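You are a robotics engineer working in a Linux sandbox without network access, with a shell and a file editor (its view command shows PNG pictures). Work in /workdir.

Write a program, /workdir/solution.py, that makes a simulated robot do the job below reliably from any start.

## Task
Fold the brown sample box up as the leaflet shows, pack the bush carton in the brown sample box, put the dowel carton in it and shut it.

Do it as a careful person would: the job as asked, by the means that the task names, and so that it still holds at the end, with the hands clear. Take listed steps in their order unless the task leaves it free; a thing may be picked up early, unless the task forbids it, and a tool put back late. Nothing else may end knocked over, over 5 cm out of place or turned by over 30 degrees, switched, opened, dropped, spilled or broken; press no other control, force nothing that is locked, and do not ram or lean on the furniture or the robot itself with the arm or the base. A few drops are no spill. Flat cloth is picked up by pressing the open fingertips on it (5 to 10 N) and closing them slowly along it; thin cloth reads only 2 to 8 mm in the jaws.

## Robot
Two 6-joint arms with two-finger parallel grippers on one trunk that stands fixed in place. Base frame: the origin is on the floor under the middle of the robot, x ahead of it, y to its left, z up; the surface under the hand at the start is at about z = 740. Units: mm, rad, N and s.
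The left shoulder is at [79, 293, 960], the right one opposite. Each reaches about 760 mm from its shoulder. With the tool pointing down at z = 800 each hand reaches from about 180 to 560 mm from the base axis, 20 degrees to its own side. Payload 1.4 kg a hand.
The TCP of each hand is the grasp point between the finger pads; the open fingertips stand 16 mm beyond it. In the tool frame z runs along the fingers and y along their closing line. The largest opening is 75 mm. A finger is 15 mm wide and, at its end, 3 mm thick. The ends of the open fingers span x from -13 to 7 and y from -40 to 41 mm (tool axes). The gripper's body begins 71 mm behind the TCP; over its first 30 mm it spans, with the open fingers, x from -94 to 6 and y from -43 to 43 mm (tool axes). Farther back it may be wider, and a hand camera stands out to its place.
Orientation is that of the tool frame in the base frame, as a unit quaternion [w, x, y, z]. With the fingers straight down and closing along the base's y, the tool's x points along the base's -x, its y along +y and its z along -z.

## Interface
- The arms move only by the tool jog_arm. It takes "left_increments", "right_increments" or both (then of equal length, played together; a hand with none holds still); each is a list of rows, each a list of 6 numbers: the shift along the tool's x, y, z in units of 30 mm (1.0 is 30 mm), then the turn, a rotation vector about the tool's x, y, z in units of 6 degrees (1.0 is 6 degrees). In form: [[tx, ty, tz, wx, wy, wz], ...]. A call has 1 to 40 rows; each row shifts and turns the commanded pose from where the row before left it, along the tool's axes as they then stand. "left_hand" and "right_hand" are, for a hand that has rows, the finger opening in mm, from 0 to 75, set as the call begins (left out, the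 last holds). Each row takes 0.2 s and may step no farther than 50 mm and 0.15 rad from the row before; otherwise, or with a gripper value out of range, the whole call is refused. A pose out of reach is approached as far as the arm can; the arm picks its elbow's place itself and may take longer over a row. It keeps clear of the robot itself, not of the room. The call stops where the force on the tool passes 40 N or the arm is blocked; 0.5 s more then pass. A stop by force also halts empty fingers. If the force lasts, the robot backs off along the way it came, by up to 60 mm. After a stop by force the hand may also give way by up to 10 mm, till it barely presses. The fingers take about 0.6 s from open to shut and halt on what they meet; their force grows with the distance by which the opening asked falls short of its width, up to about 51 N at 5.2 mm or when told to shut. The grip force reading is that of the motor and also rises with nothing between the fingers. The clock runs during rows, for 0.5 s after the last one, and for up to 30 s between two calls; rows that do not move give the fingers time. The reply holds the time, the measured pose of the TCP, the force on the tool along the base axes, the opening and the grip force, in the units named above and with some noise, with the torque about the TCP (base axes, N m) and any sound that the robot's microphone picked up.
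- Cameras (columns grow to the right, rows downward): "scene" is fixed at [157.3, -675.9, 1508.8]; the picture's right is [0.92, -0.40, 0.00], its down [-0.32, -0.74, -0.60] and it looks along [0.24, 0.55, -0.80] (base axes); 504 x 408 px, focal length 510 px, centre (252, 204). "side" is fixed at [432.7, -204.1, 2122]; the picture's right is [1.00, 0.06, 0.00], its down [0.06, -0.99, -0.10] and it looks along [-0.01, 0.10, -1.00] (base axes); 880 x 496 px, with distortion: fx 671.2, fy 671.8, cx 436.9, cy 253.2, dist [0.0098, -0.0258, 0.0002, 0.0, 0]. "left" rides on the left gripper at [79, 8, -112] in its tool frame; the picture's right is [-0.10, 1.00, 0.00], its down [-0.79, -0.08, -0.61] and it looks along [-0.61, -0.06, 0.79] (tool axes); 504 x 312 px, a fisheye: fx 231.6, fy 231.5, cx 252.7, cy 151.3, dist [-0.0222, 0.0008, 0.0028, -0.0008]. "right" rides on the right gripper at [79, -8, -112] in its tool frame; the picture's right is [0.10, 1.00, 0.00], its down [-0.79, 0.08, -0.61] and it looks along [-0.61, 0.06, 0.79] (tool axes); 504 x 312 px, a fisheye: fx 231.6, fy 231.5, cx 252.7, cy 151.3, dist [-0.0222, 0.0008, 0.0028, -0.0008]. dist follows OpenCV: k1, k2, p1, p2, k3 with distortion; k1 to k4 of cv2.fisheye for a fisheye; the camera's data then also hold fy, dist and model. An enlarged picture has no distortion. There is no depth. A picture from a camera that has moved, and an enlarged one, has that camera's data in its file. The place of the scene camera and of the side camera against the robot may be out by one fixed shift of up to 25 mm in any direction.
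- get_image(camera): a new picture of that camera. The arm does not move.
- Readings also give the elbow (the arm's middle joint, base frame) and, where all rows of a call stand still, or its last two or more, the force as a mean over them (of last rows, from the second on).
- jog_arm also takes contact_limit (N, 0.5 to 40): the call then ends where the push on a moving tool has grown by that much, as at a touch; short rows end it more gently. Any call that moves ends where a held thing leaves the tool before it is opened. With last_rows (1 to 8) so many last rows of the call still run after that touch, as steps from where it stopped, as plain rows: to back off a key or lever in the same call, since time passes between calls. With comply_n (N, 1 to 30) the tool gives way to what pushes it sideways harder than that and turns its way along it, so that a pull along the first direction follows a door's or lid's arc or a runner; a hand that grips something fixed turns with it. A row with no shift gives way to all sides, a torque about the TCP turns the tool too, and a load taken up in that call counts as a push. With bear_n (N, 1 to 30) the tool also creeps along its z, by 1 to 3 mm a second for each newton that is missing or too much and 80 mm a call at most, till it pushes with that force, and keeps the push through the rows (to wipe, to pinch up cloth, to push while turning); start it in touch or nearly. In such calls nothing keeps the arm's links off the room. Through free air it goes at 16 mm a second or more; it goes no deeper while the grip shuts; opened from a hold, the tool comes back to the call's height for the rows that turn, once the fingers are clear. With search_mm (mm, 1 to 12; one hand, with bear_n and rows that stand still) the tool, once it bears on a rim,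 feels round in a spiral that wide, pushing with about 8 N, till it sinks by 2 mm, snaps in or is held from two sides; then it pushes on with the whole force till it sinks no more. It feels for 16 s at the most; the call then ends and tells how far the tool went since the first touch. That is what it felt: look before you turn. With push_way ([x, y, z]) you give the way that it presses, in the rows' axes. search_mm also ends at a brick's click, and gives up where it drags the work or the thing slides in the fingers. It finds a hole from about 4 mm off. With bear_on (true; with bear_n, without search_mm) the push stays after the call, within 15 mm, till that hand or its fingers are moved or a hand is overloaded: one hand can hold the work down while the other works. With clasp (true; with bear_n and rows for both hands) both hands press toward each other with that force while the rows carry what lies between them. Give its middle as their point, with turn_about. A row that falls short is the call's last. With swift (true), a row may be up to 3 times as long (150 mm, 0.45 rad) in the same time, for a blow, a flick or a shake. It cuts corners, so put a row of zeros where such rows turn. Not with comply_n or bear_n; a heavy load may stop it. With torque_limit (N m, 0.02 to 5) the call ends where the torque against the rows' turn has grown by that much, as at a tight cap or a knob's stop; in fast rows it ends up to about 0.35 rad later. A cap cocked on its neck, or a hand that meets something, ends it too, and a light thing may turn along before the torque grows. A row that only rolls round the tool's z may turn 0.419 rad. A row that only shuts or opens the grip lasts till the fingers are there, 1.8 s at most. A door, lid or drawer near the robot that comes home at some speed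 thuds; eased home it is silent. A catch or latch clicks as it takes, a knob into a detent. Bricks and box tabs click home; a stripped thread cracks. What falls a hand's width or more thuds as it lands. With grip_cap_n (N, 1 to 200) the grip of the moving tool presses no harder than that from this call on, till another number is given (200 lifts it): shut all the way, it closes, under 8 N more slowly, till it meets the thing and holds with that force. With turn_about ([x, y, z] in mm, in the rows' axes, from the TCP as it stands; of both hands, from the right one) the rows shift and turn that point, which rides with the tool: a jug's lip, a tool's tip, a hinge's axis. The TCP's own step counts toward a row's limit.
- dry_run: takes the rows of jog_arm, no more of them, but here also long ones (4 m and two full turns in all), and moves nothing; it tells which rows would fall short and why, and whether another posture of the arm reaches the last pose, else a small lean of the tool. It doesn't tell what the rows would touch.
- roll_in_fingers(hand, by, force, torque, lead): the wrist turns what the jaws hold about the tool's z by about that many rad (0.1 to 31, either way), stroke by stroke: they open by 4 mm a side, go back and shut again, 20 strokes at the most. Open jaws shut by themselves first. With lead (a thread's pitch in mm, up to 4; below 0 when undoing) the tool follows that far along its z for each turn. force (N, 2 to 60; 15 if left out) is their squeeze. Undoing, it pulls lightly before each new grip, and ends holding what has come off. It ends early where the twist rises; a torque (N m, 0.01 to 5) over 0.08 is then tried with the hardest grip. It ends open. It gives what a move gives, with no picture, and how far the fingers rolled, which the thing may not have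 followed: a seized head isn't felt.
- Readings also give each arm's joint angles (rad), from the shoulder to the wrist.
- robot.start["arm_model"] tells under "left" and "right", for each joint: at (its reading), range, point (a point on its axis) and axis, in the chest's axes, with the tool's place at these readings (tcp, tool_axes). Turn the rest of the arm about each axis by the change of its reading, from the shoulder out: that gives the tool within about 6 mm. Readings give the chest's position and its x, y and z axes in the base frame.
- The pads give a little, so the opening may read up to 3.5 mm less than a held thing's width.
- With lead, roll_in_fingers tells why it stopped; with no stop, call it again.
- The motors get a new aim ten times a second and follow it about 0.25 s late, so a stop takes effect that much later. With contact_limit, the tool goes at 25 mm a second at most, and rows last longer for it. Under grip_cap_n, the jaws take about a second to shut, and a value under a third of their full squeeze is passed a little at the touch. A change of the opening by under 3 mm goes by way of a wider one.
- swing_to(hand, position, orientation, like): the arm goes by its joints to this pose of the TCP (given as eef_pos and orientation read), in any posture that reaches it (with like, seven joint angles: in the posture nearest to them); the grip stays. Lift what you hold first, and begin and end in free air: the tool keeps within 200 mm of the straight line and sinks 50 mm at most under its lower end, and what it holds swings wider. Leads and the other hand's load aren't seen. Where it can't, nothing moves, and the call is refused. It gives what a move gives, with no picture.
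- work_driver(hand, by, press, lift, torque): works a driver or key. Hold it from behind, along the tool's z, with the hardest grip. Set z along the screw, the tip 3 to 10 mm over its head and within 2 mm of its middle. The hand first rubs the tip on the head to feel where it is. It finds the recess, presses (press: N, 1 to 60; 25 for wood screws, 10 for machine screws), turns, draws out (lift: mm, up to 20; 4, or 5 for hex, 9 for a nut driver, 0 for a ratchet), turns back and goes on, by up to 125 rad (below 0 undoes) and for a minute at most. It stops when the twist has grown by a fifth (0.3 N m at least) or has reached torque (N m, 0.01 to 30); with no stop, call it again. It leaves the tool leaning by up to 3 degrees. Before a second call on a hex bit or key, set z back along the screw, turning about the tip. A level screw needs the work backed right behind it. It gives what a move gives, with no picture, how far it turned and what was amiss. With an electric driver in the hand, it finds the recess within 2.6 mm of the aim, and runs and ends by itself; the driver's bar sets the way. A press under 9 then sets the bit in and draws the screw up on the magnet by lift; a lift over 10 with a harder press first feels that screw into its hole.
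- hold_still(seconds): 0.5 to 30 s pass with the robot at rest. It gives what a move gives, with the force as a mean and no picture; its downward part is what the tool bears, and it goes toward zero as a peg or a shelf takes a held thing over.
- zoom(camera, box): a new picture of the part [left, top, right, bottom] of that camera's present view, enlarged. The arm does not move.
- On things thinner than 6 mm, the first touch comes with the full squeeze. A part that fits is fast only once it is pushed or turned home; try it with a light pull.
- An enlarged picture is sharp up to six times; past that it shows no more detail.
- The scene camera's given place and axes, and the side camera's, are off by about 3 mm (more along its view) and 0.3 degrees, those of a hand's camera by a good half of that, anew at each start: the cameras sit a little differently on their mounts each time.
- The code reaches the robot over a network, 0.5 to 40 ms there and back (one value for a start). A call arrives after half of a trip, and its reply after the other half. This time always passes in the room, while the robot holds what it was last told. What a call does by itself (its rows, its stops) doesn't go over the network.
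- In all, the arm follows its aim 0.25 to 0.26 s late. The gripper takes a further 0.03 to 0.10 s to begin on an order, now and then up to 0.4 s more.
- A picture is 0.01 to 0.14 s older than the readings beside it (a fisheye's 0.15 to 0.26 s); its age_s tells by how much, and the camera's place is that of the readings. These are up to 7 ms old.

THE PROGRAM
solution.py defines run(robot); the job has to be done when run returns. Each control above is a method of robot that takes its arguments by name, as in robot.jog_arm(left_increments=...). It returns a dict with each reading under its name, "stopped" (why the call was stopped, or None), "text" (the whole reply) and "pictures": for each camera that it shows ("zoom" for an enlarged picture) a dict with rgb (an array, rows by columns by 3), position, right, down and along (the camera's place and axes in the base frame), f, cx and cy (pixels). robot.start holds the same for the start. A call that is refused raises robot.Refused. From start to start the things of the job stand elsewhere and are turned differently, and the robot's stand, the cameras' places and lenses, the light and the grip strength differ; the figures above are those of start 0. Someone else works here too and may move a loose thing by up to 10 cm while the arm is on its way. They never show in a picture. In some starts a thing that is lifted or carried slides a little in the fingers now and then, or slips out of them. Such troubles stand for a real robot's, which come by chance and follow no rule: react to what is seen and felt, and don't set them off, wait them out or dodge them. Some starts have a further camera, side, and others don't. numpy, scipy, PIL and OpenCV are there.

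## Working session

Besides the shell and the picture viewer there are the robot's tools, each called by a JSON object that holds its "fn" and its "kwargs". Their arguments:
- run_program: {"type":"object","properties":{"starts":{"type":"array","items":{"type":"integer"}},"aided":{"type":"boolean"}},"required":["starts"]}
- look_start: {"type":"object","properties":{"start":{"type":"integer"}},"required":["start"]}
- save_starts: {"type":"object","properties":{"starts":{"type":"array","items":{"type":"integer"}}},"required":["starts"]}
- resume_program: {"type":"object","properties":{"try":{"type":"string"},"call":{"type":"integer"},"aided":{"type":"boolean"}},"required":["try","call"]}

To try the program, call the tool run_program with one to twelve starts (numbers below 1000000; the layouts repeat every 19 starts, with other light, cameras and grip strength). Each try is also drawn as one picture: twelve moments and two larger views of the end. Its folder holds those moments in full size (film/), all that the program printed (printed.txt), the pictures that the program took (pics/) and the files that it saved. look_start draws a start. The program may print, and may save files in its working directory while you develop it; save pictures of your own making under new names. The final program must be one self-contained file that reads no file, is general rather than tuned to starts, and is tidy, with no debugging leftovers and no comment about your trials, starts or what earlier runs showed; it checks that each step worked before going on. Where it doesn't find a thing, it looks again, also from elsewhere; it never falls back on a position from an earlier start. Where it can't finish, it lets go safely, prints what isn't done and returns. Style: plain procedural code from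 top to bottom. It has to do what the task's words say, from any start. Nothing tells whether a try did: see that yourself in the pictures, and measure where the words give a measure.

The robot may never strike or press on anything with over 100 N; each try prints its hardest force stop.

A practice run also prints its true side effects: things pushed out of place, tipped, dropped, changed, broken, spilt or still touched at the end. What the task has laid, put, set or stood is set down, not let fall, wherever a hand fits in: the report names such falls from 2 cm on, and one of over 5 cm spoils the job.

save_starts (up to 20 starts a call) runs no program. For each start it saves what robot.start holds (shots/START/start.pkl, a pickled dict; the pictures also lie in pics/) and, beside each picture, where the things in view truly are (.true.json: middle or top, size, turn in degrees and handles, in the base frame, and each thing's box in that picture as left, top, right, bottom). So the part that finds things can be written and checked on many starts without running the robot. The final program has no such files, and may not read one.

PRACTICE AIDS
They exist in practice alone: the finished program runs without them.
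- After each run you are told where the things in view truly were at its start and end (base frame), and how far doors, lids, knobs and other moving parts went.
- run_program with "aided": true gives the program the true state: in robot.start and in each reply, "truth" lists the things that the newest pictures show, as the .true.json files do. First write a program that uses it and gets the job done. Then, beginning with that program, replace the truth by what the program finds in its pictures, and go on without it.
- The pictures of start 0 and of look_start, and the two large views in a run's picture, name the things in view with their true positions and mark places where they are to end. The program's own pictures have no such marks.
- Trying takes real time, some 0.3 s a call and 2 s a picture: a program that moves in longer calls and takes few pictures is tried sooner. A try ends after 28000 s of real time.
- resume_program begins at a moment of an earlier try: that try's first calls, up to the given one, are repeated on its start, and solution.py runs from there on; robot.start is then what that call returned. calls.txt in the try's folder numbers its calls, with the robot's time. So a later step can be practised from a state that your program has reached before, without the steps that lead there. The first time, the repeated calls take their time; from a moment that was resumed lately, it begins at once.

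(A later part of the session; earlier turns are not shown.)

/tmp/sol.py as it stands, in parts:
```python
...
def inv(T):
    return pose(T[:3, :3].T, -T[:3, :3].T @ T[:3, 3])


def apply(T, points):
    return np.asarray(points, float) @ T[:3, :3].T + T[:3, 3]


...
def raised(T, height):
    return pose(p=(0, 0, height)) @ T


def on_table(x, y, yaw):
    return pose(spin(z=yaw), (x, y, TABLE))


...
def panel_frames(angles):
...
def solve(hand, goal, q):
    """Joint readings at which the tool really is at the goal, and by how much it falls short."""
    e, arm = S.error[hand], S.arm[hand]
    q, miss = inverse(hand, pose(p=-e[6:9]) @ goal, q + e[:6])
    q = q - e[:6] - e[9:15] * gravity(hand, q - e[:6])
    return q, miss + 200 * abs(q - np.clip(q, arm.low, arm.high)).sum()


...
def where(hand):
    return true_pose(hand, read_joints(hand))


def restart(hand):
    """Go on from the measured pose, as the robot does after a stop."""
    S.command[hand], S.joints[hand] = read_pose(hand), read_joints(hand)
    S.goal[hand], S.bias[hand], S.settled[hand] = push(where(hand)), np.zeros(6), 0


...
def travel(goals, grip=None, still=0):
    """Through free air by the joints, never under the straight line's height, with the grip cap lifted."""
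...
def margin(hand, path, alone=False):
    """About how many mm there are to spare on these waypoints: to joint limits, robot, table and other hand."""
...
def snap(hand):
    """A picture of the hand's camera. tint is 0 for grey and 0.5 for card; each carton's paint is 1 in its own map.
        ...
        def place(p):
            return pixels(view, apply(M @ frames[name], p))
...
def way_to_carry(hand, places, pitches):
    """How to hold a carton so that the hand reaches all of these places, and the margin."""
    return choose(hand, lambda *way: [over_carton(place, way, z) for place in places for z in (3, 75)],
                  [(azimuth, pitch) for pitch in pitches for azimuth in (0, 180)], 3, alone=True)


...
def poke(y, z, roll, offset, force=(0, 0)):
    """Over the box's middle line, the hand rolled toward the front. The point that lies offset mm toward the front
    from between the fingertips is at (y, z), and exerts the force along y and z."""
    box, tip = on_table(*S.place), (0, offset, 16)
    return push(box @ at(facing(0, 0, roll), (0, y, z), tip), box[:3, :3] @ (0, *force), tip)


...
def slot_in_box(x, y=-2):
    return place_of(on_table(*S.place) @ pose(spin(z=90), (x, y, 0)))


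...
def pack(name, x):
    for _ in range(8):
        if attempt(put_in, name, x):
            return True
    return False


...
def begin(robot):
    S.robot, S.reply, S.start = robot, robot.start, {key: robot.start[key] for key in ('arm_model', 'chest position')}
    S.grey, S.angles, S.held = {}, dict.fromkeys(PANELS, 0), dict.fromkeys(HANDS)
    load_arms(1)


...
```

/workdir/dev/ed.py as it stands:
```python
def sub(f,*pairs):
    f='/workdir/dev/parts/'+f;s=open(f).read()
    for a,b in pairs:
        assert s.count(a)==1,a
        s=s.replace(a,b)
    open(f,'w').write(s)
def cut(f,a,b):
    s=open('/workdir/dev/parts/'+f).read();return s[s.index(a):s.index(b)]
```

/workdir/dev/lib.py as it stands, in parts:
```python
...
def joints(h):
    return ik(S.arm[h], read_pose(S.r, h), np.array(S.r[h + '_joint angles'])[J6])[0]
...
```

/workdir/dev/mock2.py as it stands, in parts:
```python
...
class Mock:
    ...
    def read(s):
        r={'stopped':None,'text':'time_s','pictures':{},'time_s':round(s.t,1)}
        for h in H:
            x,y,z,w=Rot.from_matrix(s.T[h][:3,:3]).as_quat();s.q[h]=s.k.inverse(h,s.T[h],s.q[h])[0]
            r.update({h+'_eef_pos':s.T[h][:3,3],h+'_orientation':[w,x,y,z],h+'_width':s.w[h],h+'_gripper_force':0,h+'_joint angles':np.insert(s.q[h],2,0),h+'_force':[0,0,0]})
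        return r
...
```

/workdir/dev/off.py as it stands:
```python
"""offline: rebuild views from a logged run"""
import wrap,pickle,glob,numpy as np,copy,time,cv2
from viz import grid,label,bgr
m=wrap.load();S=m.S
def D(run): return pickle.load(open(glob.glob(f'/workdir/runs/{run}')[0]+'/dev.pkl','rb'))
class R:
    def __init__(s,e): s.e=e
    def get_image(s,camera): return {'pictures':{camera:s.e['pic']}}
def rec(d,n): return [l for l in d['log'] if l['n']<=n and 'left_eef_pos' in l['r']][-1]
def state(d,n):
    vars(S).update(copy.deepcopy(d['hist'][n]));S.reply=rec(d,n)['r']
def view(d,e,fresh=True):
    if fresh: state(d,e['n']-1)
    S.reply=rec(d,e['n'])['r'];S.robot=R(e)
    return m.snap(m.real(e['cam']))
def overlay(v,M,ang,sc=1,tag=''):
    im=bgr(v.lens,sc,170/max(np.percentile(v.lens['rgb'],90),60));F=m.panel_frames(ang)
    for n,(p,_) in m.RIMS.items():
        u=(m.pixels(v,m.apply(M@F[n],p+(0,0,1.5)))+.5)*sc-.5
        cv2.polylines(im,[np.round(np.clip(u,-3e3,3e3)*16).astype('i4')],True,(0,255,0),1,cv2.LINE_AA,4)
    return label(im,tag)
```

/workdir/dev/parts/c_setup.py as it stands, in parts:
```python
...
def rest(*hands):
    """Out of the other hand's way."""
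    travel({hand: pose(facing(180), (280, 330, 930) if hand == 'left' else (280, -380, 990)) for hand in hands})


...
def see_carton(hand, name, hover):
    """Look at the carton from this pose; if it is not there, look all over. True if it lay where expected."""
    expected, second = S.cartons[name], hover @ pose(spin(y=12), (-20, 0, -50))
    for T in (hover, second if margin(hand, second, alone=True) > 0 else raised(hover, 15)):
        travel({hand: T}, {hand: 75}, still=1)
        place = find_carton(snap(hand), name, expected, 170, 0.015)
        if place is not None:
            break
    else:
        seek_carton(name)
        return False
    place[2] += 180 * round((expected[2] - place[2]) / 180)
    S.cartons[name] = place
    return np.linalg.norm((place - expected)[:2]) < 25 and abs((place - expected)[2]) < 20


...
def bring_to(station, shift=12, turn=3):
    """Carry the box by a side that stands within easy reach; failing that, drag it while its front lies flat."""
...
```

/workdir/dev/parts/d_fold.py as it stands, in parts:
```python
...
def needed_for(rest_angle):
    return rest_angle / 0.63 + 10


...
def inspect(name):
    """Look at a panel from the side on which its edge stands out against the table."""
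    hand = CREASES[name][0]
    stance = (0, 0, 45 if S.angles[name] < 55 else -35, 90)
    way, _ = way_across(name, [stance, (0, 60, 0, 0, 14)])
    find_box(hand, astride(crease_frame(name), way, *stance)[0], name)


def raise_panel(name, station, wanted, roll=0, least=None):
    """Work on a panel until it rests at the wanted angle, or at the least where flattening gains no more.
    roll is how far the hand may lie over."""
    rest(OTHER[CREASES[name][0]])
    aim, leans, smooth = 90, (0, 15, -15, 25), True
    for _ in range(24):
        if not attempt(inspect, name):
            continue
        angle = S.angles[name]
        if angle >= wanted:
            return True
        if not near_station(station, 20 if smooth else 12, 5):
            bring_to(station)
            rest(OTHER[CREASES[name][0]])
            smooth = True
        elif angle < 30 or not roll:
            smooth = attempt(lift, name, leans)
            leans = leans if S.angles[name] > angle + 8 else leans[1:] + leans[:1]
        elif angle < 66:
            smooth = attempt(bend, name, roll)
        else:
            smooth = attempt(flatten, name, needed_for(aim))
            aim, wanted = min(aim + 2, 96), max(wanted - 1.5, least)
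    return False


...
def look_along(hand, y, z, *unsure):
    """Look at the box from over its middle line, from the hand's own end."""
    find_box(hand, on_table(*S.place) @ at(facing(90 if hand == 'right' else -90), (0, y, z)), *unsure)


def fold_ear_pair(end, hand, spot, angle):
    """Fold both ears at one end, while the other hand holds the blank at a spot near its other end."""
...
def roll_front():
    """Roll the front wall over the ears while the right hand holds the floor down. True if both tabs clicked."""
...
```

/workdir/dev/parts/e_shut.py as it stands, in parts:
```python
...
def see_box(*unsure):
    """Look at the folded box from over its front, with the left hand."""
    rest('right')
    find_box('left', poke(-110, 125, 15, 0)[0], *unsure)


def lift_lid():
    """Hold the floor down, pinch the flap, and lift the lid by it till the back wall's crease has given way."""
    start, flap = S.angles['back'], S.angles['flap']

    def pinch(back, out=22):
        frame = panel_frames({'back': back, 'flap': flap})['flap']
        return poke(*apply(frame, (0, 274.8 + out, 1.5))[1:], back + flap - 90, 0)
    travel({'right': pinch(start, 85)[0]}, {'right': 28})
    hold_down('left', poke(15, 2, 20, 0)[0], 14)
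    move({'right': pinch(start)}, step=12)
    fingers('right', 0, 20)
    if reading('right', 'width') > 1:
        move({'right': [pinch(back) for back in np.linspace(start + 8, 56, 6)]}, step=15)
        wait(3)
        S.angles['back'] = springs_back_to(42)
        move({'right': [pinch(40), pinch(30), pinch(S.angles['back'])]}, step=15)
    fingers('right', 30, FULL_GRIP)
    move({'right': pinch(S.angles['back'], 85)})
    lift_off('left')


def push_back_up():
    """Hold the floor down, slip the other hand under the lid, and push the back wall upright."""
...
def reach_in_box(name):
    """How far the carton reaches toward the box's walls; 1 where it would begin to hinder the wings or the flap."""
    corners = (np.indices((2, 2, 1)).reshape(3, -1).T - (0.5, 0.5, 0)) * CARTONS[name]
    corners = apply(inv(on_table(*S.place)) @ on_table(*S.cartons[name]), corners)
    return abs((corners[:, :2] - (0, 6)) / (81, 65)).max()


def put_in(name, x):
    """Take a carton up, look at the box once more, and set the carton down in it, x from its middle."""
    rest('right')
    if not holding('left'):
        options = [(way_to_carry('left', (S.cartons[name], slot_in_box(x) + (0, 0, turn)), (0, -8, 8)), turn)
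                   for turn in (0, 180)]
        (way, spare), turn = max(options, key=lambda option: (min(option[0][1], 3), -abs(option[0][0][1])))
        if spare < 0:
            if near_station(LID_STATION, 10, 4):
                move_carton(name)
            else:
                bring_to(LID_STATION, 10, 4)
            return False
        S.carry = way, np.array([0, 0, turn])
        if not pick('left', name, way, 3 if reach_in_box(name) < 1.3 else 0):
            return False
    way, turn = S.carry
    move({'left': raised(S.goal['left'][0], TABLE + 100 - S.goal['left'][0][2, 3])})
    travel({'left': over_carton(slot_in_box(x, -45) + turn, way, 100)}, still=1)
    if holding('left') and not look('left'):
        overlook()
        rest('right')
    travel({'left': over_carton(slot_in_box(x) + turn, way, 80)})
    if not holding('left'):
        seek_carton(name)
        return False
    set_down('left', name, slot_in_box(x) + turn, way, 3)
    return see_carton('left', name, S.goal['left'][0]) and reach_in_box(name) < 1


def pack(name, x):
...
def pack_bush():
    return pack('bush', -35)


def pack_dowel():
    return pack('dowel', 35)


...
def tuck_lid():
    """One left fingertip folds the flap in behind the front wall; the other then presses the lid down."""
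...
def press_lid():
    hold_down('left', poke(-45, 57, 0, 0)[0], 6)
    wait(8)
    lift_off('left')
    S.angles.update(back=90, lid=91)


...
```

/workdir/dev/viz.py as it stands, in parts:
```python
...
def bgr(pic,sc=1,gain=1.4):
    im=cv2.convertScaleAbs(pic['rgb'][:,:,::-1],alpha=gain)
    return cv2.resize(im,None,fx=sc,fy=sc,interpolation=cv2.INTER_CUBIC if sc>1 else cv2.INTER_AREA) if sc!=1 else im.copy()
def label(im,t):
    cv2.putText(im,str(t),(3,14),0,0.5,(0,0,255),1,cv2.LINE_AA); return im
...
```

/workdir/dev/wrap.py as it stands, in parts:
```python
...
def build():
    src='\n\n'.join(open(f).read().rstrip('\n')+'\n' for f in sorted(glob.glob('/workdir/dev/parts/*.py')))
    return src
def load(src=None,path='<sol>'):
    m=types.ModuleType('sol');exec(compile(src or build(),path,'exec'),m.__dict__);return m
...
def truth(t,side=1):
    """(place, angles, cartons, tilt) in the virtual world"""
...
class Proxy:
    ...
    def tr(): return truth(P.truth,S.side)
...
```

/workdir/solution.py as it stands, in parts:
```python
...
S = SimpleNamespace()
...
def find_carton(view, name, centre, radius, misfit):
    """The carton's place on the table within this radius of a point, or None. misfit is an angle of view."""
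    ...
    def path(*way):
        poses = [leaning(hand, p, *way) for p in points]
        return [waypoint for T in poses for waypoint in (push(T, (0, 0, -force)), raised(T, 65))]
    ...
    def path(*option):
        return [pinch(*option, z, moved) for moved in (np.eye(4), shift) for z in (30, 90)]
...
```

```bash
cd /workdir/dev; cmp ../solution.py keep/solution_082.py && echo verified-version-in-place; cat viz.py | head -30; cat > /tmp/v1.py <<'E'
import sys;sys.path.insert(0,'/workdir/dev')
from off import *
d=D('087_start72');ims=[]
for e in d['pics']:
    if 676<e['n']<717 and 'see_carton' in e['stack'] and 'seek_carton' not in e['stack']:
        v=view(d,e);c=S.cartons['bush']
        res=[None if (r:=m.find_carton(v,'bush',c,170,mf)) is None else r.round().astype(int).tolist() for mf in (.015,.02,.03,.05)]
        print(e['n'],c.round(),res)
        if len(ims)<8: ims+=[label(bgr(v.lens,.9,170/max(np.percentile(v.lens['rgb'],90),60)),str(e['n'])),cv2.resize(cv2.cvtColor(np.uint8(np.clip(v.paint['bush'],0,1)*255),cv2.COLOR_GRAY2BGR),None,fx=.9,fy=.9)]
ims=[cv2.resize(i,(454,281)) for i in ims]
cv2.imwrite('v/a.png',np.vstack([np.hstack(ims[i:i+4]) for i in (0,4)]))
E
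python3 /tmp/v1.py
```

```text
verified-version-in-place
import numpy as np,cv2,pickle
from geo import *
def draw_box(im,pic,C,B,ang={},col=(0,255,0),sc=1):
    F=panel_frames(ang)
    for n,(_,_,_,poly) in PANELS.items():
        P=np.array([(x,y,3.) for x,y in poly+poly[:1]])
        P=np.concatenate([np.linspace(a,b,8) for a,b in zip(P[:-1],P[1:])])
        u=(pixels(pic,apply(inv(C)@B@F[n],P))+0.5)*sc-0.5
        cv2.polylines(im,[np.round(np.clip(u,-5e3,5e3)*16).astype(np.int32)],False,col,1,cv2.LINE_AA,4)
def bgr(pic,sc=1,gain=1.4):
    im=cv2.convertScaleAbs(pic['rgb'][:,:,::-1],alpha=gain)
    return cv2.resize(im,None,fx=sc,fy=sc,interpolation=cv2.INTER_CUBIC if sc>1 else cv2.INTER_AREA) if sc!=1 else im.copy()
def label(im,t):
    cv2.putText(im,str(t),(3,14),0,0.5,(0,0,255),1,cv2.LINE_AA); return im
def grid(ims,n,out='/workdir/dev/v/a.png'):
    H=max(i.shape[0] for i in ims);W=max(i.shape[1] for i in ims)
    ims=[cv2.copyMakeBorder(i,0,H-i.shape[0],0,W-i.shape[1],0) for i in ims]
    while len(ims)%n: ims.append(np.zeros_like(ims[0]))
    cv2.imwrite(out,np.vstack([np.hstack(ims[k:k+n]) for k in range(0,len(ims),n)]))
680 [416.   6. 447.] [None, [416, 7, 89], [416, 7, 89], [416, 7, 89]]
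682 [416.   6. 447.] [None, [416, 7, 88], [416, 7, 88], [416, 7, 88]]
688 [416.   4.  90.] [[416, 5, 89], [416, 5, 89], [416, 5, 89], [416, 5, 89]]
700 [417.  -5. 447.] [None, None, [416, -3, 86], [416, -3, 86]]
702 [417.  -5. 447.] [None, [418, -2, 90], [418, -2, 90], [418, -2, 90]]
708 [417.  -4.  85.] [None, None, [417, -2, 90], [417, -2, 90]]
710 [417.  -4.  85.] [None, None, [416, -3, 87], [416, -3, 87]]
716 [416.  -4.  88.] [[417, -3, 90], [417, -3, 90], [417, -3, 90], [417, -3, 90]]
```

```bash
cd /workdir/dev; python3 tr.py 087_start68 583 592 | cut -c1-170; cat > /tmp/v2.py <<'E'
import sys;sys.path.insert(0,'/workdir/dev')
from off import *
for run,n in (('087_start68',587),('087_start72',642),('087_start63',658)):
    d=D(run);state(d,n);print(run,S.place.round(),S.angles['flap'],S.error['right'][:6].round(3))
    for flap in (38,46,52,56,62):
        out=[]
        q=S.joints['right']
        for back in (0,20,40,48,56):
            fr=m.panel_frames({'back':back,'flap':flap})['flap']
            T=m.poke(*m.apply(fr,(0,274.8+22,1.5))[1:],back+flap-90,0)[0]
            q,miss=m.solve('right',T,m.solve('right',T,q)[0]);out.append(round(miss,1))
        print(flap,out,q.round(2))
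print(S.arm['right'].low,S.arm['right'].high)
E
python3 /tmp/v2.py
```

```text
584 travel r [ -3 335  70][ -3 312  85] w28 G0 F3  [379  -6 177]  
585 travel l [ 1 13 73] w0 G43 F5    
586 hold_down l [3 9 0] w0 G44 F15    
587 lift_lid r [ -2 301  15][ -2 278  31] w28 G0 F1    
588 fingers r [  0 290  20] w2 G20 F1    
589 fingers r [ -1 314   4][  0 264  38] w60 G0 F0    
590 retreat r [ -1 369 103][ -1 319 137] w60 G0 F2    
591 retreat l [ 19 -49  67] w0 G44 F3  [373   2 177]  
592 travel r [ 75 405 234][ 78 345 234] w60 G0 F2    
087_start68 [377. -10. 177.] 55.66889693652463 [ 0.006 -0.008 -0.006 -0.046 -0.019  0.027]
38 [np.float64(0.0), np.float64(0.0), np.float64(0.0), np.float64(0.0), np.float64(0.0)] [0.32 0.46 1.41 1.35 1.65 0.35]
46 [np.float64(0.0), np.float64(0.0), np.float64(0.0), np.float64(0.0), np.float64(0.0)] [0.39 0.53 1.33 1.44 1.78 0.43]
52 [np.float64(0.0), np.float64(0.0), np.float64(0.0), np.float64(0.0), np.float64(0.0)] [0.44 0.59 1.26 1.51 1.87 0.49]
56 [np.float64(0.0), np.float64(0.0), np.float64(0.0), np.float64(0.0), np.float64(4.7)] [0.46 0.64 1.21 1.56 1.92 0.53]
62 [np.float64(0.0), np.float64(0.0), np.float64(0.0), np.float64(0.0), np.float64(21.8)] [0.5  0.71 1.12 1.64 2.   0.59]
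087_start72 [380. -11. 177.] 53.32283993540119 [ 0.009 -0.011 -0.006 -0.043  0.036  0.007]
38 [np.float64(0.0), np.float64(0.0), np.float64(0.0), np.float64(0.0), np.float64(0.0)] [0.29 0.47 1.41 1.35 1.6  0.35]
46 [np.float64(0.0), np.float64(0.0), np.float64(0.0), np.float64(0.0), np.float64(0.0)] [0.36 0.53 1.33 1.43 1.73 0.42]
52 [np.float64(0.0), np.float64(0.0), np.float64(0.0), np.float64(0.0), np.float64(0.0)] [0.41 0.59 1.26 1.5  1.81 0.48]
56 [np.float64(0.0), np.float64(0.0), np.float64(0.0), np.float64(0.0), np.float64(2.2)] [0.44 0.64 1.21 1.55 1.87 0.52]
62 [np.float64(0.0), np.float64(0.0), np.float64(0.0), np.float64(0.0), np.float64(18.5)] [0.48 0.71 1.14 1.63 1.95 0.58]
087_start63 [377. -11. 177.] 50.84424694665806 [-0.002 -0.001 -0.001  0.025  0.002 -0.018]
38 [np.float64(0.0), np.float64(0.0), np.float64(0.0), np.float64(0.0), np.float64(0.0)] [0.31 0.38 1.52 1.25 1.63 0.38]
46 [np.float64(0.0), np.float64(0.0), np.float64(0.0), np.float64(0.0), np.float64(0.0)] [0.38 0.44 1.45 1.32 1.76 0.46]
52 [np.float64(0.0), np.float64(0.0), np.float64(0.0), np.float64(0.0), np.float64(0.0)] [0.43 0.5  1.39 1.39 1.85 0.52]
56 [np.float64(0.0), np.float64(0.0), np.float64(0.0), np.float64(0.0), np.float64(0.0)] [0.46 0.54 1.34 1.43 1.9  0.56]
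62 [np.float64(0.0), np.float64(0.0), np.float64(0.0), np.float64(0.0), np.float64(0.0)] [0.5  0.61 1.28 1.51 1.98 0.63]
[-2.58309 -1.53589  0.03491 -1.53589  0.03491 -2.05949] [3.01942 2.05949 3.05433 1.53589 3.10669 2.05949]
```

View /workdir/dev/v/a.png

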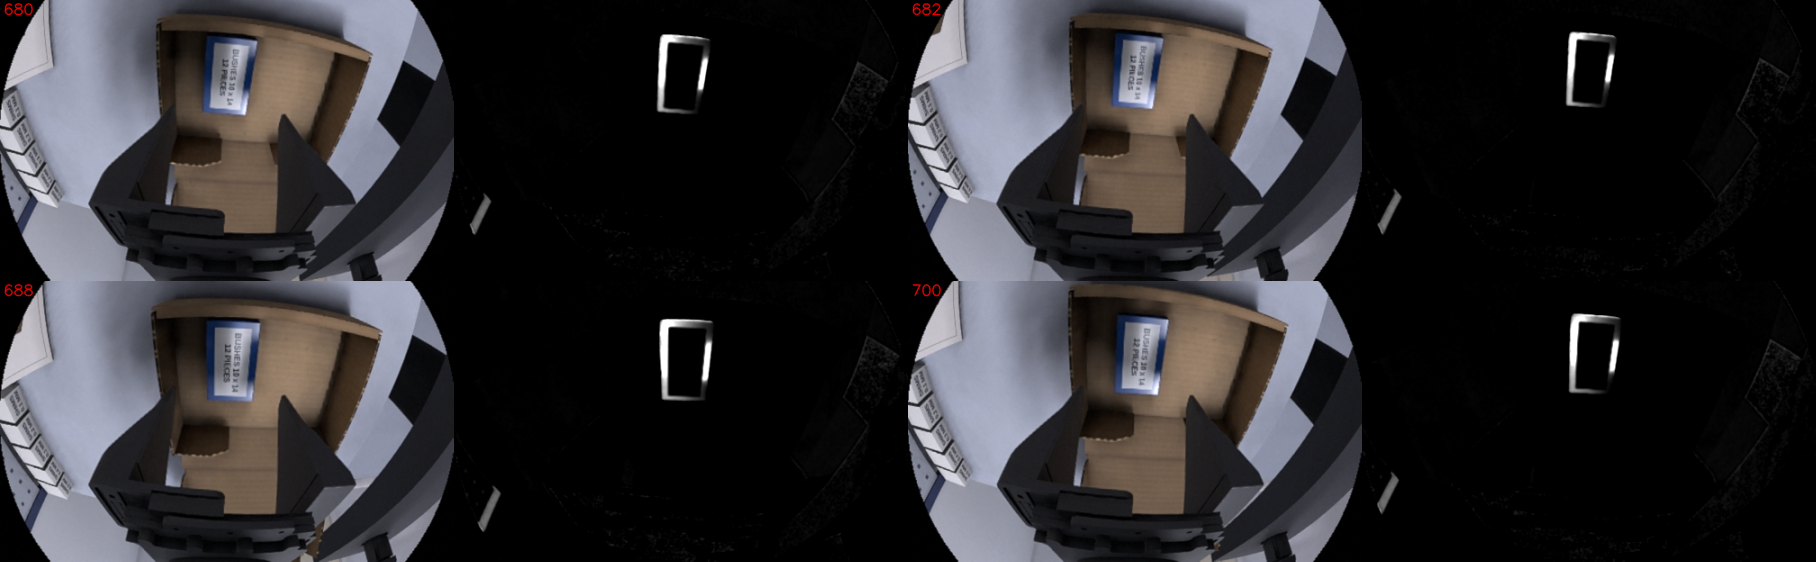

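```bash
cd /workdir/dev; cat mc.py; python3 - <<'E'
import sys;sys.path.insert(0,'/workdir/dev')
import pickle,numpy as np,wrap
d=pickle.load(open('/workdir/runs/087_start46/dev.pkl','rb'))
for e in d['log']:
    if 619<=e['n']<=660 and 'truth' in e['r']:
        p,a,c,t=wrap.truth(e['r']['truth'])
        print(e['n'],[s for s in e['stack'] if s not in('attempt','move','play','call','wait')][-2:],c.get('bush',np.zeros(1)).round(),np.round(e['r']['left_eef_pos']),round(e['r']['left_width'],1),round(e['r']['left_gripper_force']),(e['r']['stopped'] or '')[:70])
E
```

```text
"""Monte Carlo of carton handling in the kinematic mock: mc.py park|pack N seed"""
import sys,os,json,glob,io,contextlib,numpy as np
sys.path.insert(0,'/workdir/dev')
import wrap,mock2
mode,N,seed=sys.argv[1],int(sys.argv[2]),int(sys.argv[3]);os.chdir('/tmp');rng=np.random.default_rng(seed)
poses=np.load('/workdir/dev/true_poses.npy');bad=0
for trial in range(N):
    i=trial%19;R=mock2.Mock(i);m=wrap.load();S=m.S;m.begin(R)
    p=poses[i];side=-1 if abs(p[2])<1 else 1;m.load_arms(side)
    S.place=np.array([p[0],side*p[1],(np.degrees(p[2]) if side>0 else 180-np.degrees(p[2]))%360]);S.cartons={}
    for f in glob.glob(f'/workdir/shots/{i}/pics/*.true.json'):
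        d=json.load(open(f));S.cartons.update({k:v[:3] for k,v in wrap.truth(d if isinstance(d,list) else d['things'],side)[2].items()})
    if mode=='pack':
        S.place=np.array([376,-10,177.]);S.angles.update({'near side':89,'far side':89,'front':90,'back':42})
        y=rng.choice([250,250,250,300,400]);S.cartons={'bush':np.array([rng.choice([310,420,470]),y,0.]),'dowel':np.array([rng.choice([310,420]),250,0.])}
    name='bush' if mode=='pack' else rng.choice(['bush','dowel']);a=rng.uniform(0,6.3)
    S.cartons[name]=S.cartons[name]+np.r_[rng.uniform(50,100)*np.array([np.cos(a),np.sin(a)]),rng.uniform(-20,20) if mode=='park' else rng.uniform(0,180)]
    at0=S.cartons[name].round();m.look=lambda h,*u:True;m.snap=lambda h:None
    m.find_carton=lambda v,name,*a:S.cartons[name].copy();m.holding=lambda h:bool(S.held[h])
    m.rest(*m.HANDS);out=io.StringIO()
    with contextlib.redirect_stdout(out): ok=m.attempt(m.park_cartons if mode=='park' else m.pack_bush)
    if not ok or out.getvalue():
        bad+=not ok;print(i,ok,name,at0,'span',round(m.span('left',(*at0[:2],0))),'->',S.cartons[name].round(),set(out.getvalue().split('\n'))-{''})
print('failed',bad,'of',N)
619 ['rest', 'travel'] [461. 337.  80. 748.   0.] [386. 102. 882.] 75.0 0 
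620 ['see_carton', 'travel'] [461. 337.  80. 748.   0.] [462. 336. 834.] 75.0 0 Traceback (most recent call last):
  File "<stdin>", line 7, in <module>
KeyError: 'left_eef_pos'
```

```bash
cd /workdir/dev; cat lt.py; python3 lt.py 087_start55 2>&1 | cut -c1-230 | tail -24
```

```text
"""detailed trace of lift passes: lt.py RUN [all]"""
import sys,glob
from off import *
for run in sorted(glob.glob(f'/workdir/runs/{sys.argv[1]}*')):
    d=pickle.load(open(run+'/dev.pkl','rb'));seq=[];cur=None
    for l in d['log']:
        if 'lift' in l['stack']:
            if cur is None: cur=[];seq.append(cur)
            cur.append(l)
        else: cur=None
    for c in seq:
        side=d['hist'][c[0]['n']].get('side',1)
        tr=[wrap.truth(l['r'].get('truth'),side) for l in c]
        state(d,c[0]['n'])
        h=[h for h in m.HANDS if m.real(h)+'_increments' in c[0]['args']][0]
        q=m.apply(m.inv(m.on_table(*S.place))@m.where(h),m.TIP)
        n=min((np.linalg.norm(q[:2]-m.PANELS[n][3].mean(0)),n) for n in m.CREASES if m.CREASES[n][0]==h)[1]
        a0=tr[0][1].get(n,0);out=[]
        if a0>8 and len(sys.argv)<3: continue
        for l,t in zip(c[1:-2],tr[1:-2]):
            if l['name']!='jog_arm' or l['n'] not in d['hist']: continue
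            state(d,l['n']);T=m.where(h);w=m.reading(h,'width')
            Tc=m.inv(m.crease_frame(n))@T
            lean=np.degrees(np.arcsin(Tc[1,2]))
            tx=5 if (Tc[:3,0][2]<-.1) else -8 if Tc[:3,0][2]>.1 else 0
            tp=m.apply(Tc,[(tx,-w/2,16),(tx,w/2,16)]);tp=tp[np.argsort(tp[:,0])]
            roll=np.degrees(np.arctan2(tp[1,2]-tp[0,2],tp[1,0]-tp[0,0]));a=t[1].get(n,0)
            if roll<-1:
                if h+'_hand' in l['args'] or m.OTHER[h]+'_hand' in l['args']: out.append(f"x{tp[0,0]:.0f} dz{tp[0,2]-tp[1,2]:.1f} w{w:.1f} G{m.reading(h,'gripper_force'):.0f}")
            elif roll<30: out.append(f"[r{roll:.0f} d{a-roll:.1f} x{tp[0,0]:.0f} w{w:.0f} G{m.reading(h,'gripper_force'):.0f}]")
        top=max(t[1].get(n,0) for t in tr)
        print(run[-9:],c[0]['n'],n[:6],f'lean{lean:.0f} a{a0:.0f}','OK ' if top>30 else 'BAD',f'{top:.0f}','|'.join(out))
7_start55 84 far si lean1 a0 OK  44 x1 dz2.4 w56.9 G3|x3 dz2.2 w54.0 G7|x2 dz1.0 w54.0 G6|[r3 d3.8 x-2 w52 G11]|[r11 d4.1 x-4 w51 G27]|[r22 d4.2 x-5 w51 G26]
7_start55 143 near s lean14 a0 OK  39 x1 dz2.1 w56.5 G3|x4 dz1.9 w53.8 G7|x2 dz1.2 w53.8 G7|[r5 d2.6 x3 w51 G8]|[r13 d2.9 x3 w50 G15]|[r23 d3.2 x1 w50 G15]
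7_start55 289 inner lean1 a0 OK  37 x-0 dz2.4 w56.3 G7|x-2 dz1.5 w56.1 G7|[r4 d2.8 x-0 w52 G5]|[r12 d1.9 x-0 w50 G13]|[r23 d-0.5 x-1 w50 G12]
7_start55 419 far wi lean0 a1 BAD 11 x1 dz2.4 w48.3 G3|x2 dz2.3 w47.0 G11|[r-1 d4.0 x-1 w47 G9]|[r1 d4.0 x-22 w43 G7]|[r7 d3.9 x-30 w40 G10]|[r17 d-17.0 x-29 w35 G0]
7_start55 447 far wi lean0 a0 BAD 4 x2 dz2.4 w48.3 G3|x4 dz2.2 w46.2 G6|[r-1 d3.6 x-1 w46 G6]|[r-0 d3.6 x-25 w43 G5]|[r7 d-7.1 x-25 w38 G0]
7_start55 474 far wi lean1 a0 BAD 24 x-0 dz2.1 w49.1 G8|[r-1 d3.7 x-2 w49 G7]|[r4 d4.6 x-8 w47 G9]|[r9 d3.6 x-18 w43 G8]|[r21 d3.7 x-17 w41 G15]|[r29 d-27.2 x-15 w37 G0]
7_start55 488 far wi lean1 a5 OK  40 x2 dz2.5 w47.9 G1|x3 dz2.3 w45.8 G5|x0 dz1.2 w45.8 G5|[r3 d9.3 x-6 w44 G11]|[r11 d9.6 x-7 w43 G26]|[r21 d9.7 x-8 w43 G25]|[r30 d9.7 x-9 w43 G25]
7_start55 599 near w lean15 a0 BAD 9 x2 dz2.4 w48.3 G3|x4 dz2.4 w46.0 G5|[r-1 d3.3 x3 w46 G4]|[r5 d3.8 x3 w43 G6]|[r12 d-12.4 x6 w38 G0]
7_start55 612 near w lean15 a0 BAD 8 x2 dz2.5 w48.1 G3|x4 dz2.3 w46.0 G5|x3 dz0.8 w46.0 G5|[r5 d3.7 x3 w43 G6]|[r13 d-12.6 x5 w38 G0]
7_start55 625 near w lean16 a0 BAD 28 x1 dz2.4 w48.9 G6|[r-1 d2.9 x0 w49 G6]|[r5 d3.6 x-0 w46 G7]|[r13 d3.8 x1 w44 G12]|[r24 d3.7 x1 w44 G9]
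7_start55 639 near w lean16 a6 OK  46 x1 dz2.4 w48.7 G6|[r-1 d9.2 x0 w49 G5]|[r5 d4.2 x1 w46 G6]|[r13 d4.4 x3 w43 G6]|[r24 d4.6 x3 w41 G14]
7_start55 754 flap lean-16 a1 OK  42 x3 dz2.0 w48.1 G3|x5 dz1.8 w45.4 G7|x4 dz0.9 w45.4 G6|[r3 d3.3 x-2 w43 G8]|[r11 d3.4 x-0 w40 G12]|[r22 d3.4 x-2 w40 G12]|[r30 d3.3 x-2 w40 G11]
```

```bash
cd /workdir/dev; python3 - <<'E'
import sys;sys.path.insert(0,'/workdir/dev')
import pickle,numpy as np,wrap
d=pickle.load(open('/workdir/runs/087_start46/dev.pkl','rb'))
for e in d['log']:
    if 621<=e['n']<=652 and 'left_eef_pos' in e['r']:
        p,a,c,t=wrap.truth(e['r']['truth'])
        print(e['n'],[s for s in e['stack'] if s not in('attempt','move','play','call','wait')][-2:],c.get('bush',np.zeros(1)).round(),np.round(e['r']['left_eef_pos']),round(e['r']['left_width'],1),round(e['r']['left_gripper_force']),(e['r']['stopped'] or '')[:70])
E
cat > /tmp/v3.py <<'E'
import sys;sys.path.insert(0,'/workdir/dev')
from off import *
for f in sorted(glob.glob('/workdir/runs/087_*')+glob.glob('/workdir/runs/080_*')):
    d=D(f.split('/')[-1]);out=[]
    for e in d['pics']:
        if 'see_carton' in e['stack'] and 'seek_carton' not in e['stack']:
            v=view(d,e);tr=wrap.truth(rec(d,e['n'])['r'].get('truth'),S.side)[2]
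            tip=m.apply(m.where(v.hand),m.TIP)
            name=min(S.cartons,key=lambda n:np.linalg.norm(S.cartons[n][:2]-tip[:2]) if S.cartons[n] is not None else 1e9)
            for mf in (.005,.01,.015,.025,.035):
                r=m.find_carton(v,name,S.cartons[name],170,mf)
                if r is not None: break
            err='' if r is None or name not in tr else round(np.linalg.norm((r-tr[name][:3])[:2]))
            out.append(f"{name[0]}{'in' if abs(tip[1])<60 and e['n']>500 else ''}:{int(mf*1000) if r is not None else 'X'}/{err}")
    print(f[-11:],*out)
E
python3 /tmp/v3.py
```

```text
622 ['put_in', 'pick'] [461. 337.  80. 748.   0.] [458. 338. 758.] 75.0 0 
623 ['put_in', 'pick'] [460. 337.  80. 749.   0.] [459. 338. 759.] 47.3 45 
624 ['put_in', 'pick'] [459. 337.  81. 748.   0.] [459. 338. 784.] 48.2 0 
625 ['pack', 'put_in'] [459. 337.  81. 748.   0.] [462. 338. 820.] 38.9 0 stopped in row 3 (left hand): the held thing left the tool; the comman
626 ['pack', 'put_in'] [459. 337.  81. 748.   0.] [460. 339. 837.] 38.9 0 
627 ['put_in', 'travel'] [459. 337.  81. 748.   0.] [416.  32. 858.] 38.9 0 
628 ['put_in', 'travel'] [459. 337.  81. 748.   0.] [413. -14. 837.] 38.9 0 
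629 ['survey', 'travel'] [459. 337.  81. 748.   0.] [292. 197. 999.] 75.0 0 
632 ['rest', 'travel'] [459. 337.  81. 748.   0.] [292. 197. 999.] 75.0 0 
633 ['see_carton', 'travel'] [459. 337.  81. 748.   0.] [457. 339. 835.] 75.0 0 
635 ['put_in', 'pick'] [459. 337.  81. 748.   0.] [455. 341. 759.] 75.0 0 
636 ['put_in', 'pick'] [458. 338.  81. 749.   0.] [458. 340. 761.] 47.3 45 
637 ['put_in', 'pick'] [455. 337.  81. 769.   1.] [455. 340. 781.] 47.3 45 
638 ['pack', 'put_in'] [455. 338.  83. 748.   0.] [457. 339. 838.] 38.9 0 
639 ['put_in', 'travel'] [455. 338.  83. 748.   0.] [458. 340. 838.] 38.9 0 stopped in row 1 (left hand): the held thing left the tool; the comman
640 ['put_in', 'travel'] [455. 338.  83. 748.   0.] [417.  32. 859.] 38.9 0 
641 ['put_in', 'travel'] [455. 338.  83. 748.   0.] [414. -11. 838.] 38.9 0 
642 ['survey', 'travel'] [455. 338.  83. 748.   0.] [291. 196. 999.] 75.0 0 
645 ['rest', 'travel'] [455. 338.  83. 748.   0.] [291. 196. 999.] 75.0 0 
646 ['see_carton', 'travel'] [455. 338.  83. 748.   0.] [455. 339. 836.] 75.0 0 
648 ['put_in', 'pick'] [455. 338.  83. 748.   0.] [453. 341. 759.] 75.0 0 
649 ['put_in', 'pick'] [454. 338.  83. 749.   0.] [454. 342. 760.] 47.6 45 
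650 ['put_in', 'pick'] [453. 338.  84. 768.   2.] [453. 342. 783.] 47.6 45 
651 ['pack', 'put_in'] [455. 339.  84. 822.   2.] [455. 341. 836.] 47.3 44 
652 ['put_in', 'travel'] [417.  38. -92. 840.   3.] [415.  32. 855.] 47.3 45 
080_start28 b:5/3 d:5/4 d:5/3 b:5/3 bin:5/1 d:5/4 d:5/4 din:10/3
080_start29 d:5/8 d:5/7 b:5/5 bin:5/2 d:5/5 din:5/5
080_start30 d:5/2 b:5/5 b:5/2 bin:5/4 d:5/1 din:5/6
080_start31 d:5/0 b:5/2 b:5/6 bin:5/2 d:5/4 din:5/2
080_start32 b:5/2 d:5/0 d:5/1 b:5/1 bin:5/2 d:5/2 din:5/6
080_start33 d:5/5 b:5/7 b:5/6 bin:5/1 d:5/5 d:5/5 din:5/2
080_start34 b:5/2 b:5/9 d:5/6 d:5/3 d:5/8 b:5/4 bin:10/2 d:5/4 din:10/3
080_start42 b:5/1 b:5/2 b:5/4 bin:5/2 d:5/4 din:5/3
087_start46 d:5/54 d:35/6 d:25/5 d:5/2 d:5/1 b:5/2 b:5/2 b:5/3 bin:5/4 d:5/2 din:5/8
087_start55 b:5/9 b:5/8 d:5/5 d:5/8 b:5/8 bin:5/7 d:5/8 din:5/5
087_start58 d:5/1 b:5/4 b:5/5 b:5/3 bin:5/3 d:5/1 din:5/4
087_start62 d:5/3 d:5/4 b:5/2 b:5/5 b:5/5 bin:5/4 d:5/4 din:5/4
087_start63 d:5/8 b:5/7 b:5/5 bin:5/0 d:5/4 din:5/2
087_start66 b:5/3 d:35/42 d:5/6 b:5/5 bin:5/2 d:10/4 din:5/2
087_start67 d:5/7 b:5/5 bin:5/3 d:5/5 din:5/5
087_start68 d:5/2 d:25/3 d:5/1 d:5/1 b:5/6
087_start69 d:5/0 b:5/2 b:5/5 bin:5/2 d:5/4 din:5/3
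087_start70 b:5/3 d:5/3 d:5/1 b:5/1 bin:5/3 d:5/2 din:5/5
087_start71 d:5/7 b:5/8 b:5/7 bin:5/1 d:5/6 d:X/ d:25/10 d:5/2 din:5/3
087_start72 b:5/1 b:5/6 b:5/9 b:5/4 b:5/7 d:5/3 d:5/2 d:5/7 b:5/5 bin:25/2 bin:25/2 bin:15/4 bin:25/3 bin:25/3 bin:25/4 bin:35/3 bin:15/4 bin:25/3 bin:25/3 bin:25/5 bin:35/4 bin:25/3 bin:35/4 bin:35/3 bin:35/3 bin:25/5 bin:25/5
```

```bash
cd /workdir/dev; python3 - <<'E'
from ed import sub
sub('c_setup.py',('''    for T in (hover, second if margin(hand, second, alone=True) > 0 else raised(hover, 15)):
        travel({hand: T}, {hand: 75}, still=1)
        place = find_carton(snap(hand), name, expected, 170, 0.015)
''','''    for T, misfit in ((hover, 0.015), (second if margin(hand, second, alone=True) > 0 else raised(hover, 15), 0.04)):
        travel({hand: T}, {hand: 75}, still=1)
        place = find_carton(snap(hand), name, expected, 170, misfit)
'''))
sub('e_shut.py',('''    return see_carton('left', name, S.goal['left'][0]) and reach_in_box(name) < 1
''','''    see_carton('left', name, S.goal['left'][0])
    return reach_in_box(name) < 1
'''),("start, flap = S.angles['back'], S.angles['flap']\n","start, flap = S.angles['back'], min(S.angles['flap'], 46)\n"),
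("np.linspace(start + 8, 56, 6)]}, step=15)","np.linspace(start + 8, 56, 6)]}, step=15, slack=25)"))
sub('d_fold.py',("    for _ in range(24):\n","    for _ in range(36):\n"))
E
cat mock2.py | head -60
cat > mc2.py <<'E'
"""Monte Carlo of reach in the kinematic mock: mc2.py N seed [names]"""
import sys,os,io,contextlib,collections,traceback,numpy as np
sys.path.insert(0,'/workdir/dev')
import wrap,mock2
N,seed=int(sys.argv[1]),int(sys.argv[2]);os.chdir('/tmp');rng=np.random.default_rng(seed);U=rng.uniform
m=wrap.load();S=m.S
m.look=lambda h,*u:True;m.snap=lambda h:None;m.find_carton=lambda v,name,*a:S.cartons[name].copy();m.holding=lambda h:bool(S.held[h])
m.cage_front=(lambda f:lambda:f() or True)(m.cage_front)
rd=m.reading
def reading(h,n):
    who=sys._getframe(1).f_code.co_name
    return 3 if (n=='width' and who in('lift_lid','carry')) else 9 if (n=='width' and who=='lock_front') else 10 if n=='gripper_force' else rd(h,n)
m.reading=reading
m.left_tip=lambda o:m.apply(m.inv(m.on_table(*S.place))@S.goal['left'][0],(0,o,16))[1:]
def attempt(a,*x): r=a(*x);return r is None or bool(r)
m.attempt=attempt
up={'near side':82,'far side':82};ears={f'{a} {b} ear':85 for a in('near','far') for b in('front','back')};lock={**up,**ears,'front':90,'top':80,'inner':100}
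cases={}
for name,st,base,roll in (('far side',m.FAR_SIDE_STATION,{},55),('near side',m.NEAR_SIDE_STATION,up,45),('inner',m.FRONT_STATION,up,0),('far wing',m.FRONT_STATION,lock,60),('near wing',m.NEAR_WING_STATION,lock,46),('flap',m.LID_STATION,lock,0)):
    def go(f,n,lo,hi,*a):
        def g(): S.angles[n]=U(lo,hi);m.inspect(n);f(n,*a)
        return g
    cases['lift '+name]=(st,20,5,base,go(m.lift,name,0,30 if roll else 38,(0,15,-15,25)))
    if roll:
        cases['bend '+name]=(st,20,5,base,go(m.bend,name,30,66,roll));cases['flatten '+name]=(st,20,5,base,go(m.flatten,name,66,86,m.needed_for(94)))
cases['back ears']=(m.FRONT_STATION,20,5,up,lambda:m.fold_ear_pair('back','right',(0,-170,2),155))
cases['front ears']=(m.FRONT_STATION,20,5,up,lambda:m.fold_ear_pair('front','left',(0,220,2),140))
cases['roll']=(m.FRONT_STATION,20,5,{**up,**ears},lambda:(m.roll_front(),m.rest('right'),m.look_along('left',-110,125,'front')))
def ll(): S.angles.update(flap=U(38,64),back=U(0,10));m.see_box();m.lift_lid()
def pb(): S.angles.update(flap=U(38,64),back=U(10,33));m.see_box();m.push_back_up()
def tl(): S.angles.update(flap=U(38,64),back=U(33,60));m.see_box();m.tuck_lid();m.see_box();m.press_lid()
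def pk(): S.angles.update(back=42);assert m.pack_bush() and m.pack_dowel()
cases['lift_lid']=(m.LID_STATION,22,6,lock,ll);cases['push_back']=(m.LID_STATION,22,6,lock,pb);cases['tuck']=(m.LID_STATION,25,6,lock,tl);cases['tuck far']=(m.LID_STATION,55,12,lock,tl);cases['pack']=(m.LID_STATION,25,6,lock,pk)
cases['carry']=(m.FRONT_STATION,60,12,lock,lambda:m.bring_to(m.NEAR_WING_STATION))
for key,(st,shift,turn,base,f) in cases.items():
    if len(sys.argv)>3 and not any(k in key for k in sys.argv[3].split(',')): continue
    bad=collections.defaultdict(list)
    for t in range(N):
        R=mock2.Mock(t%19);m.begin(R);a=U(0,6.3);d=np.r_[shift*np.sqrt(U())*np.array([np.cos(a),np.sin(a)]),U(-turn,turn)]*(t%4>0)
        for h in m.HANDS: S.error[h]=rng.normal(size=21)*m.ARM_SPREAD*.7;m.restart(h)
        S.place=st+d;S.angles.update(base);S.cartons={'bush':np.array([310,250,0.]),'dowel':np.array([420,250,0.])};m.rest(*m.HANDS)
        try:
            with contextlib.redirect_stdout(io.StringIO()): f()
        except (RuntimeError,AssertionError,ValueError) as e:
            fr=[x for x in traceback.extract_tb(e.__traceback__) if x.filename=='<sol>' and x.name not in('move','play','plan_rows','travel','take_stop')]
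            bad[f'{fr[-1].name}:{fr[-1].lineno}' if fr else 'assert'].append(d.round().astype(int).tolist())
    print(key,{k:(len(v),v[:4]) for k,v in bad.items()},flush=True)
E
nproc; for g in "lift far,lift near,lift inner,lift flap" "bend,flatten" "ears,roll,carry" "lift_lid,push_back,tuck,pack"; do (OMP_NUM_THREADS=1 OPENBLAS_NUM_THREADS=1 timeout 560 python3 mc2.py 60 1 "$g" > "/tmp/mc_${g:0:5}.txt" 2>&1 &) ; done; sleep 240; cat /tmp/mc_*.txt
```

```text
import sys,os,runpy,numpy as np
sys.path.insert(0,'/workdir/dev')
import wrap,sheet
from scipy.spatial.transform import Rotation as Rot
H=('left','right')
class Mock:
    Refused=KeyError;mock=1
    def __init__(s,i=0):
        s.k=wrap.load();s.st=st=sheet.load(i);k=s.k;k.S.reply=st;k.S.start=st;k.load_arms(1)
        s.T=dict(k.S.command);s.q=dict(k.S.joints);s.w={h:75 for h in H};s.t=0;s.start={**st,**s.read()};s.start['pictures']=st['pictures']
    def read(s):
        r={'stopped':None,'text':'time_s','pictures':{},'time_s':round(s.t,1)}
        for h in H:
            x,y,z,w=Rot.from_matrix(s.T[h][:3,:3]).as_quat();s.q[h]=s.k.inverse(h,s.T[h],s.q[h])[0]
            r.update({h+'_eef_pos':s.T[h][:3,3],h+'_orientation':[w,x,y,z],h+'_width':s.w[h],h+'_gripper_force':0,h+'_joint angles':np.insert(s.q[h],2,0),h+'_force':[0,0,0]})
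        return r
    def jog_arm(s,**k):
        n=0
        for h in H:
            rows=k.get(h+'_increments',[]);assert len(rows)<=40;n=max(n,len(rows))
            for v in rows:
                v=np.array(v)
                if np.linalg.norm(v[:3])*30>50 or np.linalg.norm(v[3:])*np.radians(6)>.15: print('  ROW TOO LONG',v.round(2))
                s.T[h]=s.T[h]@s.k.pose(s.k.rot(np.radians(v[3:]*6)),v[:3]*30);s.q[h]=s.k.inverse(h,s.T[h],s.q[h])[0]
            s.w[h]=k.get(h+'_hand',s.w[h])
        s.t+=.5+.2*n
        return s.read()
    def hold_still(s,seconds): s.t+=seconds;return s.read()
    def get_image(s,camera): return {**s.read(),'pictures':{camera:s.st['pictures'][camera]}}
if __name__=='__main__':
    os.chdir('/tmp');runpy.run_path('/workdir/solution.py')['run'](Mock(int(sys.argv[1]) if len(sys.argv)>1 else 0));print('mock done')
2
bend far side {}
flatten far side {}
bend near side {}
flatten near side {}
bend far wing {}
flatten far wing {}
bend near wing {}
flatten near wing {}
back ears {}
front ears {}
roll {}
carry {}
lift far side {'lift:1164': (2, [[12, -15, 1], [-15, -12, 4]])}
lift near side {}
lift inner {}
lift far wing {'lift:1164': (2, [[-9, -1, -3], [-19, -3, -3]])}
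lift near wing {}
lift flap {}
lift_lid {}
push_back {}
tuck {}
tuck far {'swing_lid:1566': (2, [[48, -9, 9], [23, -40, 8]]), 'lift_off:1268': (1, [[14, -48, 4]]), 'hold_down:1262': (1, [[-5, -39, -5]])}
pack {'assert': (1, [[0, 0, 0]]), 'set_down:914': (3, [[19, 1, -2], [-15, -17, 6], [6, 7, 5]])}
```

```bash
cd /workdir/dev; python3 -c "
import wrap;L=wrap.build().split('\n')
for n in (1164,1566,914): print(n,L[n-1])"
cat > /tmp/p.py <<'E'
s=open('/workdir/dev/mc2.py').read()
s=s.replace("def pk(): S.angles.update(back=42);assert m.pack_bush() and m.pack_dowel()","""def pk():
    S.angles.update(back=42)
    m.attempt=real
    for name,x in (('bush',-35),('dowel',35)):
        log=io.StringIO()
        with contextlib.redirect_stdout(log): ok=m.pack(name,x)
        if not ok or log.getvalue():
            print(name,ok,set(log.getvalue().split('\\n')),S.place.round(),S.error['left'][:9].round(2),[m.way_to_carry('left',(m.slot_in_box(x)+(0,0,t),),(0,-8,8)) for t in (0,180)],file=sys.stderr)
    m.attempt=attempt""").replace("def attempt(a,*x)","real=m.attempt\ndef attempt(a,*x)")
exec(s)
E
OMP_NUM_THREADS=1 python3 /tmp/p.py 150 2 pack 2>&1 | cut -c1-300
```

```text
1164     move({hand: stance(roll, 70, x - 5, 2.5, 4)}, {hand: 70}, still=1)
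1566     travel({'right': poke(300, 130, -45, 3)[0], 'left': poke(-110, 70, 50, 0)[0]}, {hand: 0 for hand in HANDS})
914     move({hand: raised(low, 85)})
bush False {'', 'put_in: the left hand cannot reach its goal'} [378. -25. 182.] [  0.02  -0.    -0.01  -0.03   0.04  -0.05  -4.94  -3.99 -25.73] [((180, 0), np.float64(6.443388714857576)), ((0, 0), np.float64(6.443388714857576))]
bush False {'', 'put_in: the left hand cannot reach its goal'} [396.  -9. 183.] [ -0.    -0.    -0.02   0.01   0.    -0.    -6.89  -1.88 -18.23] [((180, 0), np.float64(9.983252306079802)), ((0, 0), np.float64(9.983252306079933))]
bush False {'', 'put_in: the left hand cannot reach its goal'} [374. -32. 179.] [  0.    -0.    -0.     0.    -0.02   0.05 -12.22   1.59  -2.86] [((180, 0), np.float64(7.464730596185518)), ((0, 0), np.float64(7.464730596185518))]
dowel True {'', 'carry: the left hand cannot reach its goal'} [372.  -8. 177.] [ 0.   -0.01  0.01  0.07  0.01 -0.   10.25 22.15  2.41] [((180, 0), np.float64(88.42808101058006)), ((0, 0), np.float64(88.42808101058029))]
bush False {'', 'put_in: the left hand cannot reach its goal'} [374.  -7. 182.] [  0.    -0.     0.01  -0.04  -0.05  -0.01 -23.42  11.15  -5.66] [((180, 0), np.float64(4.100340074312578)), ((0, 0), np.float64(4.100340074312978))]
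pack {}
```

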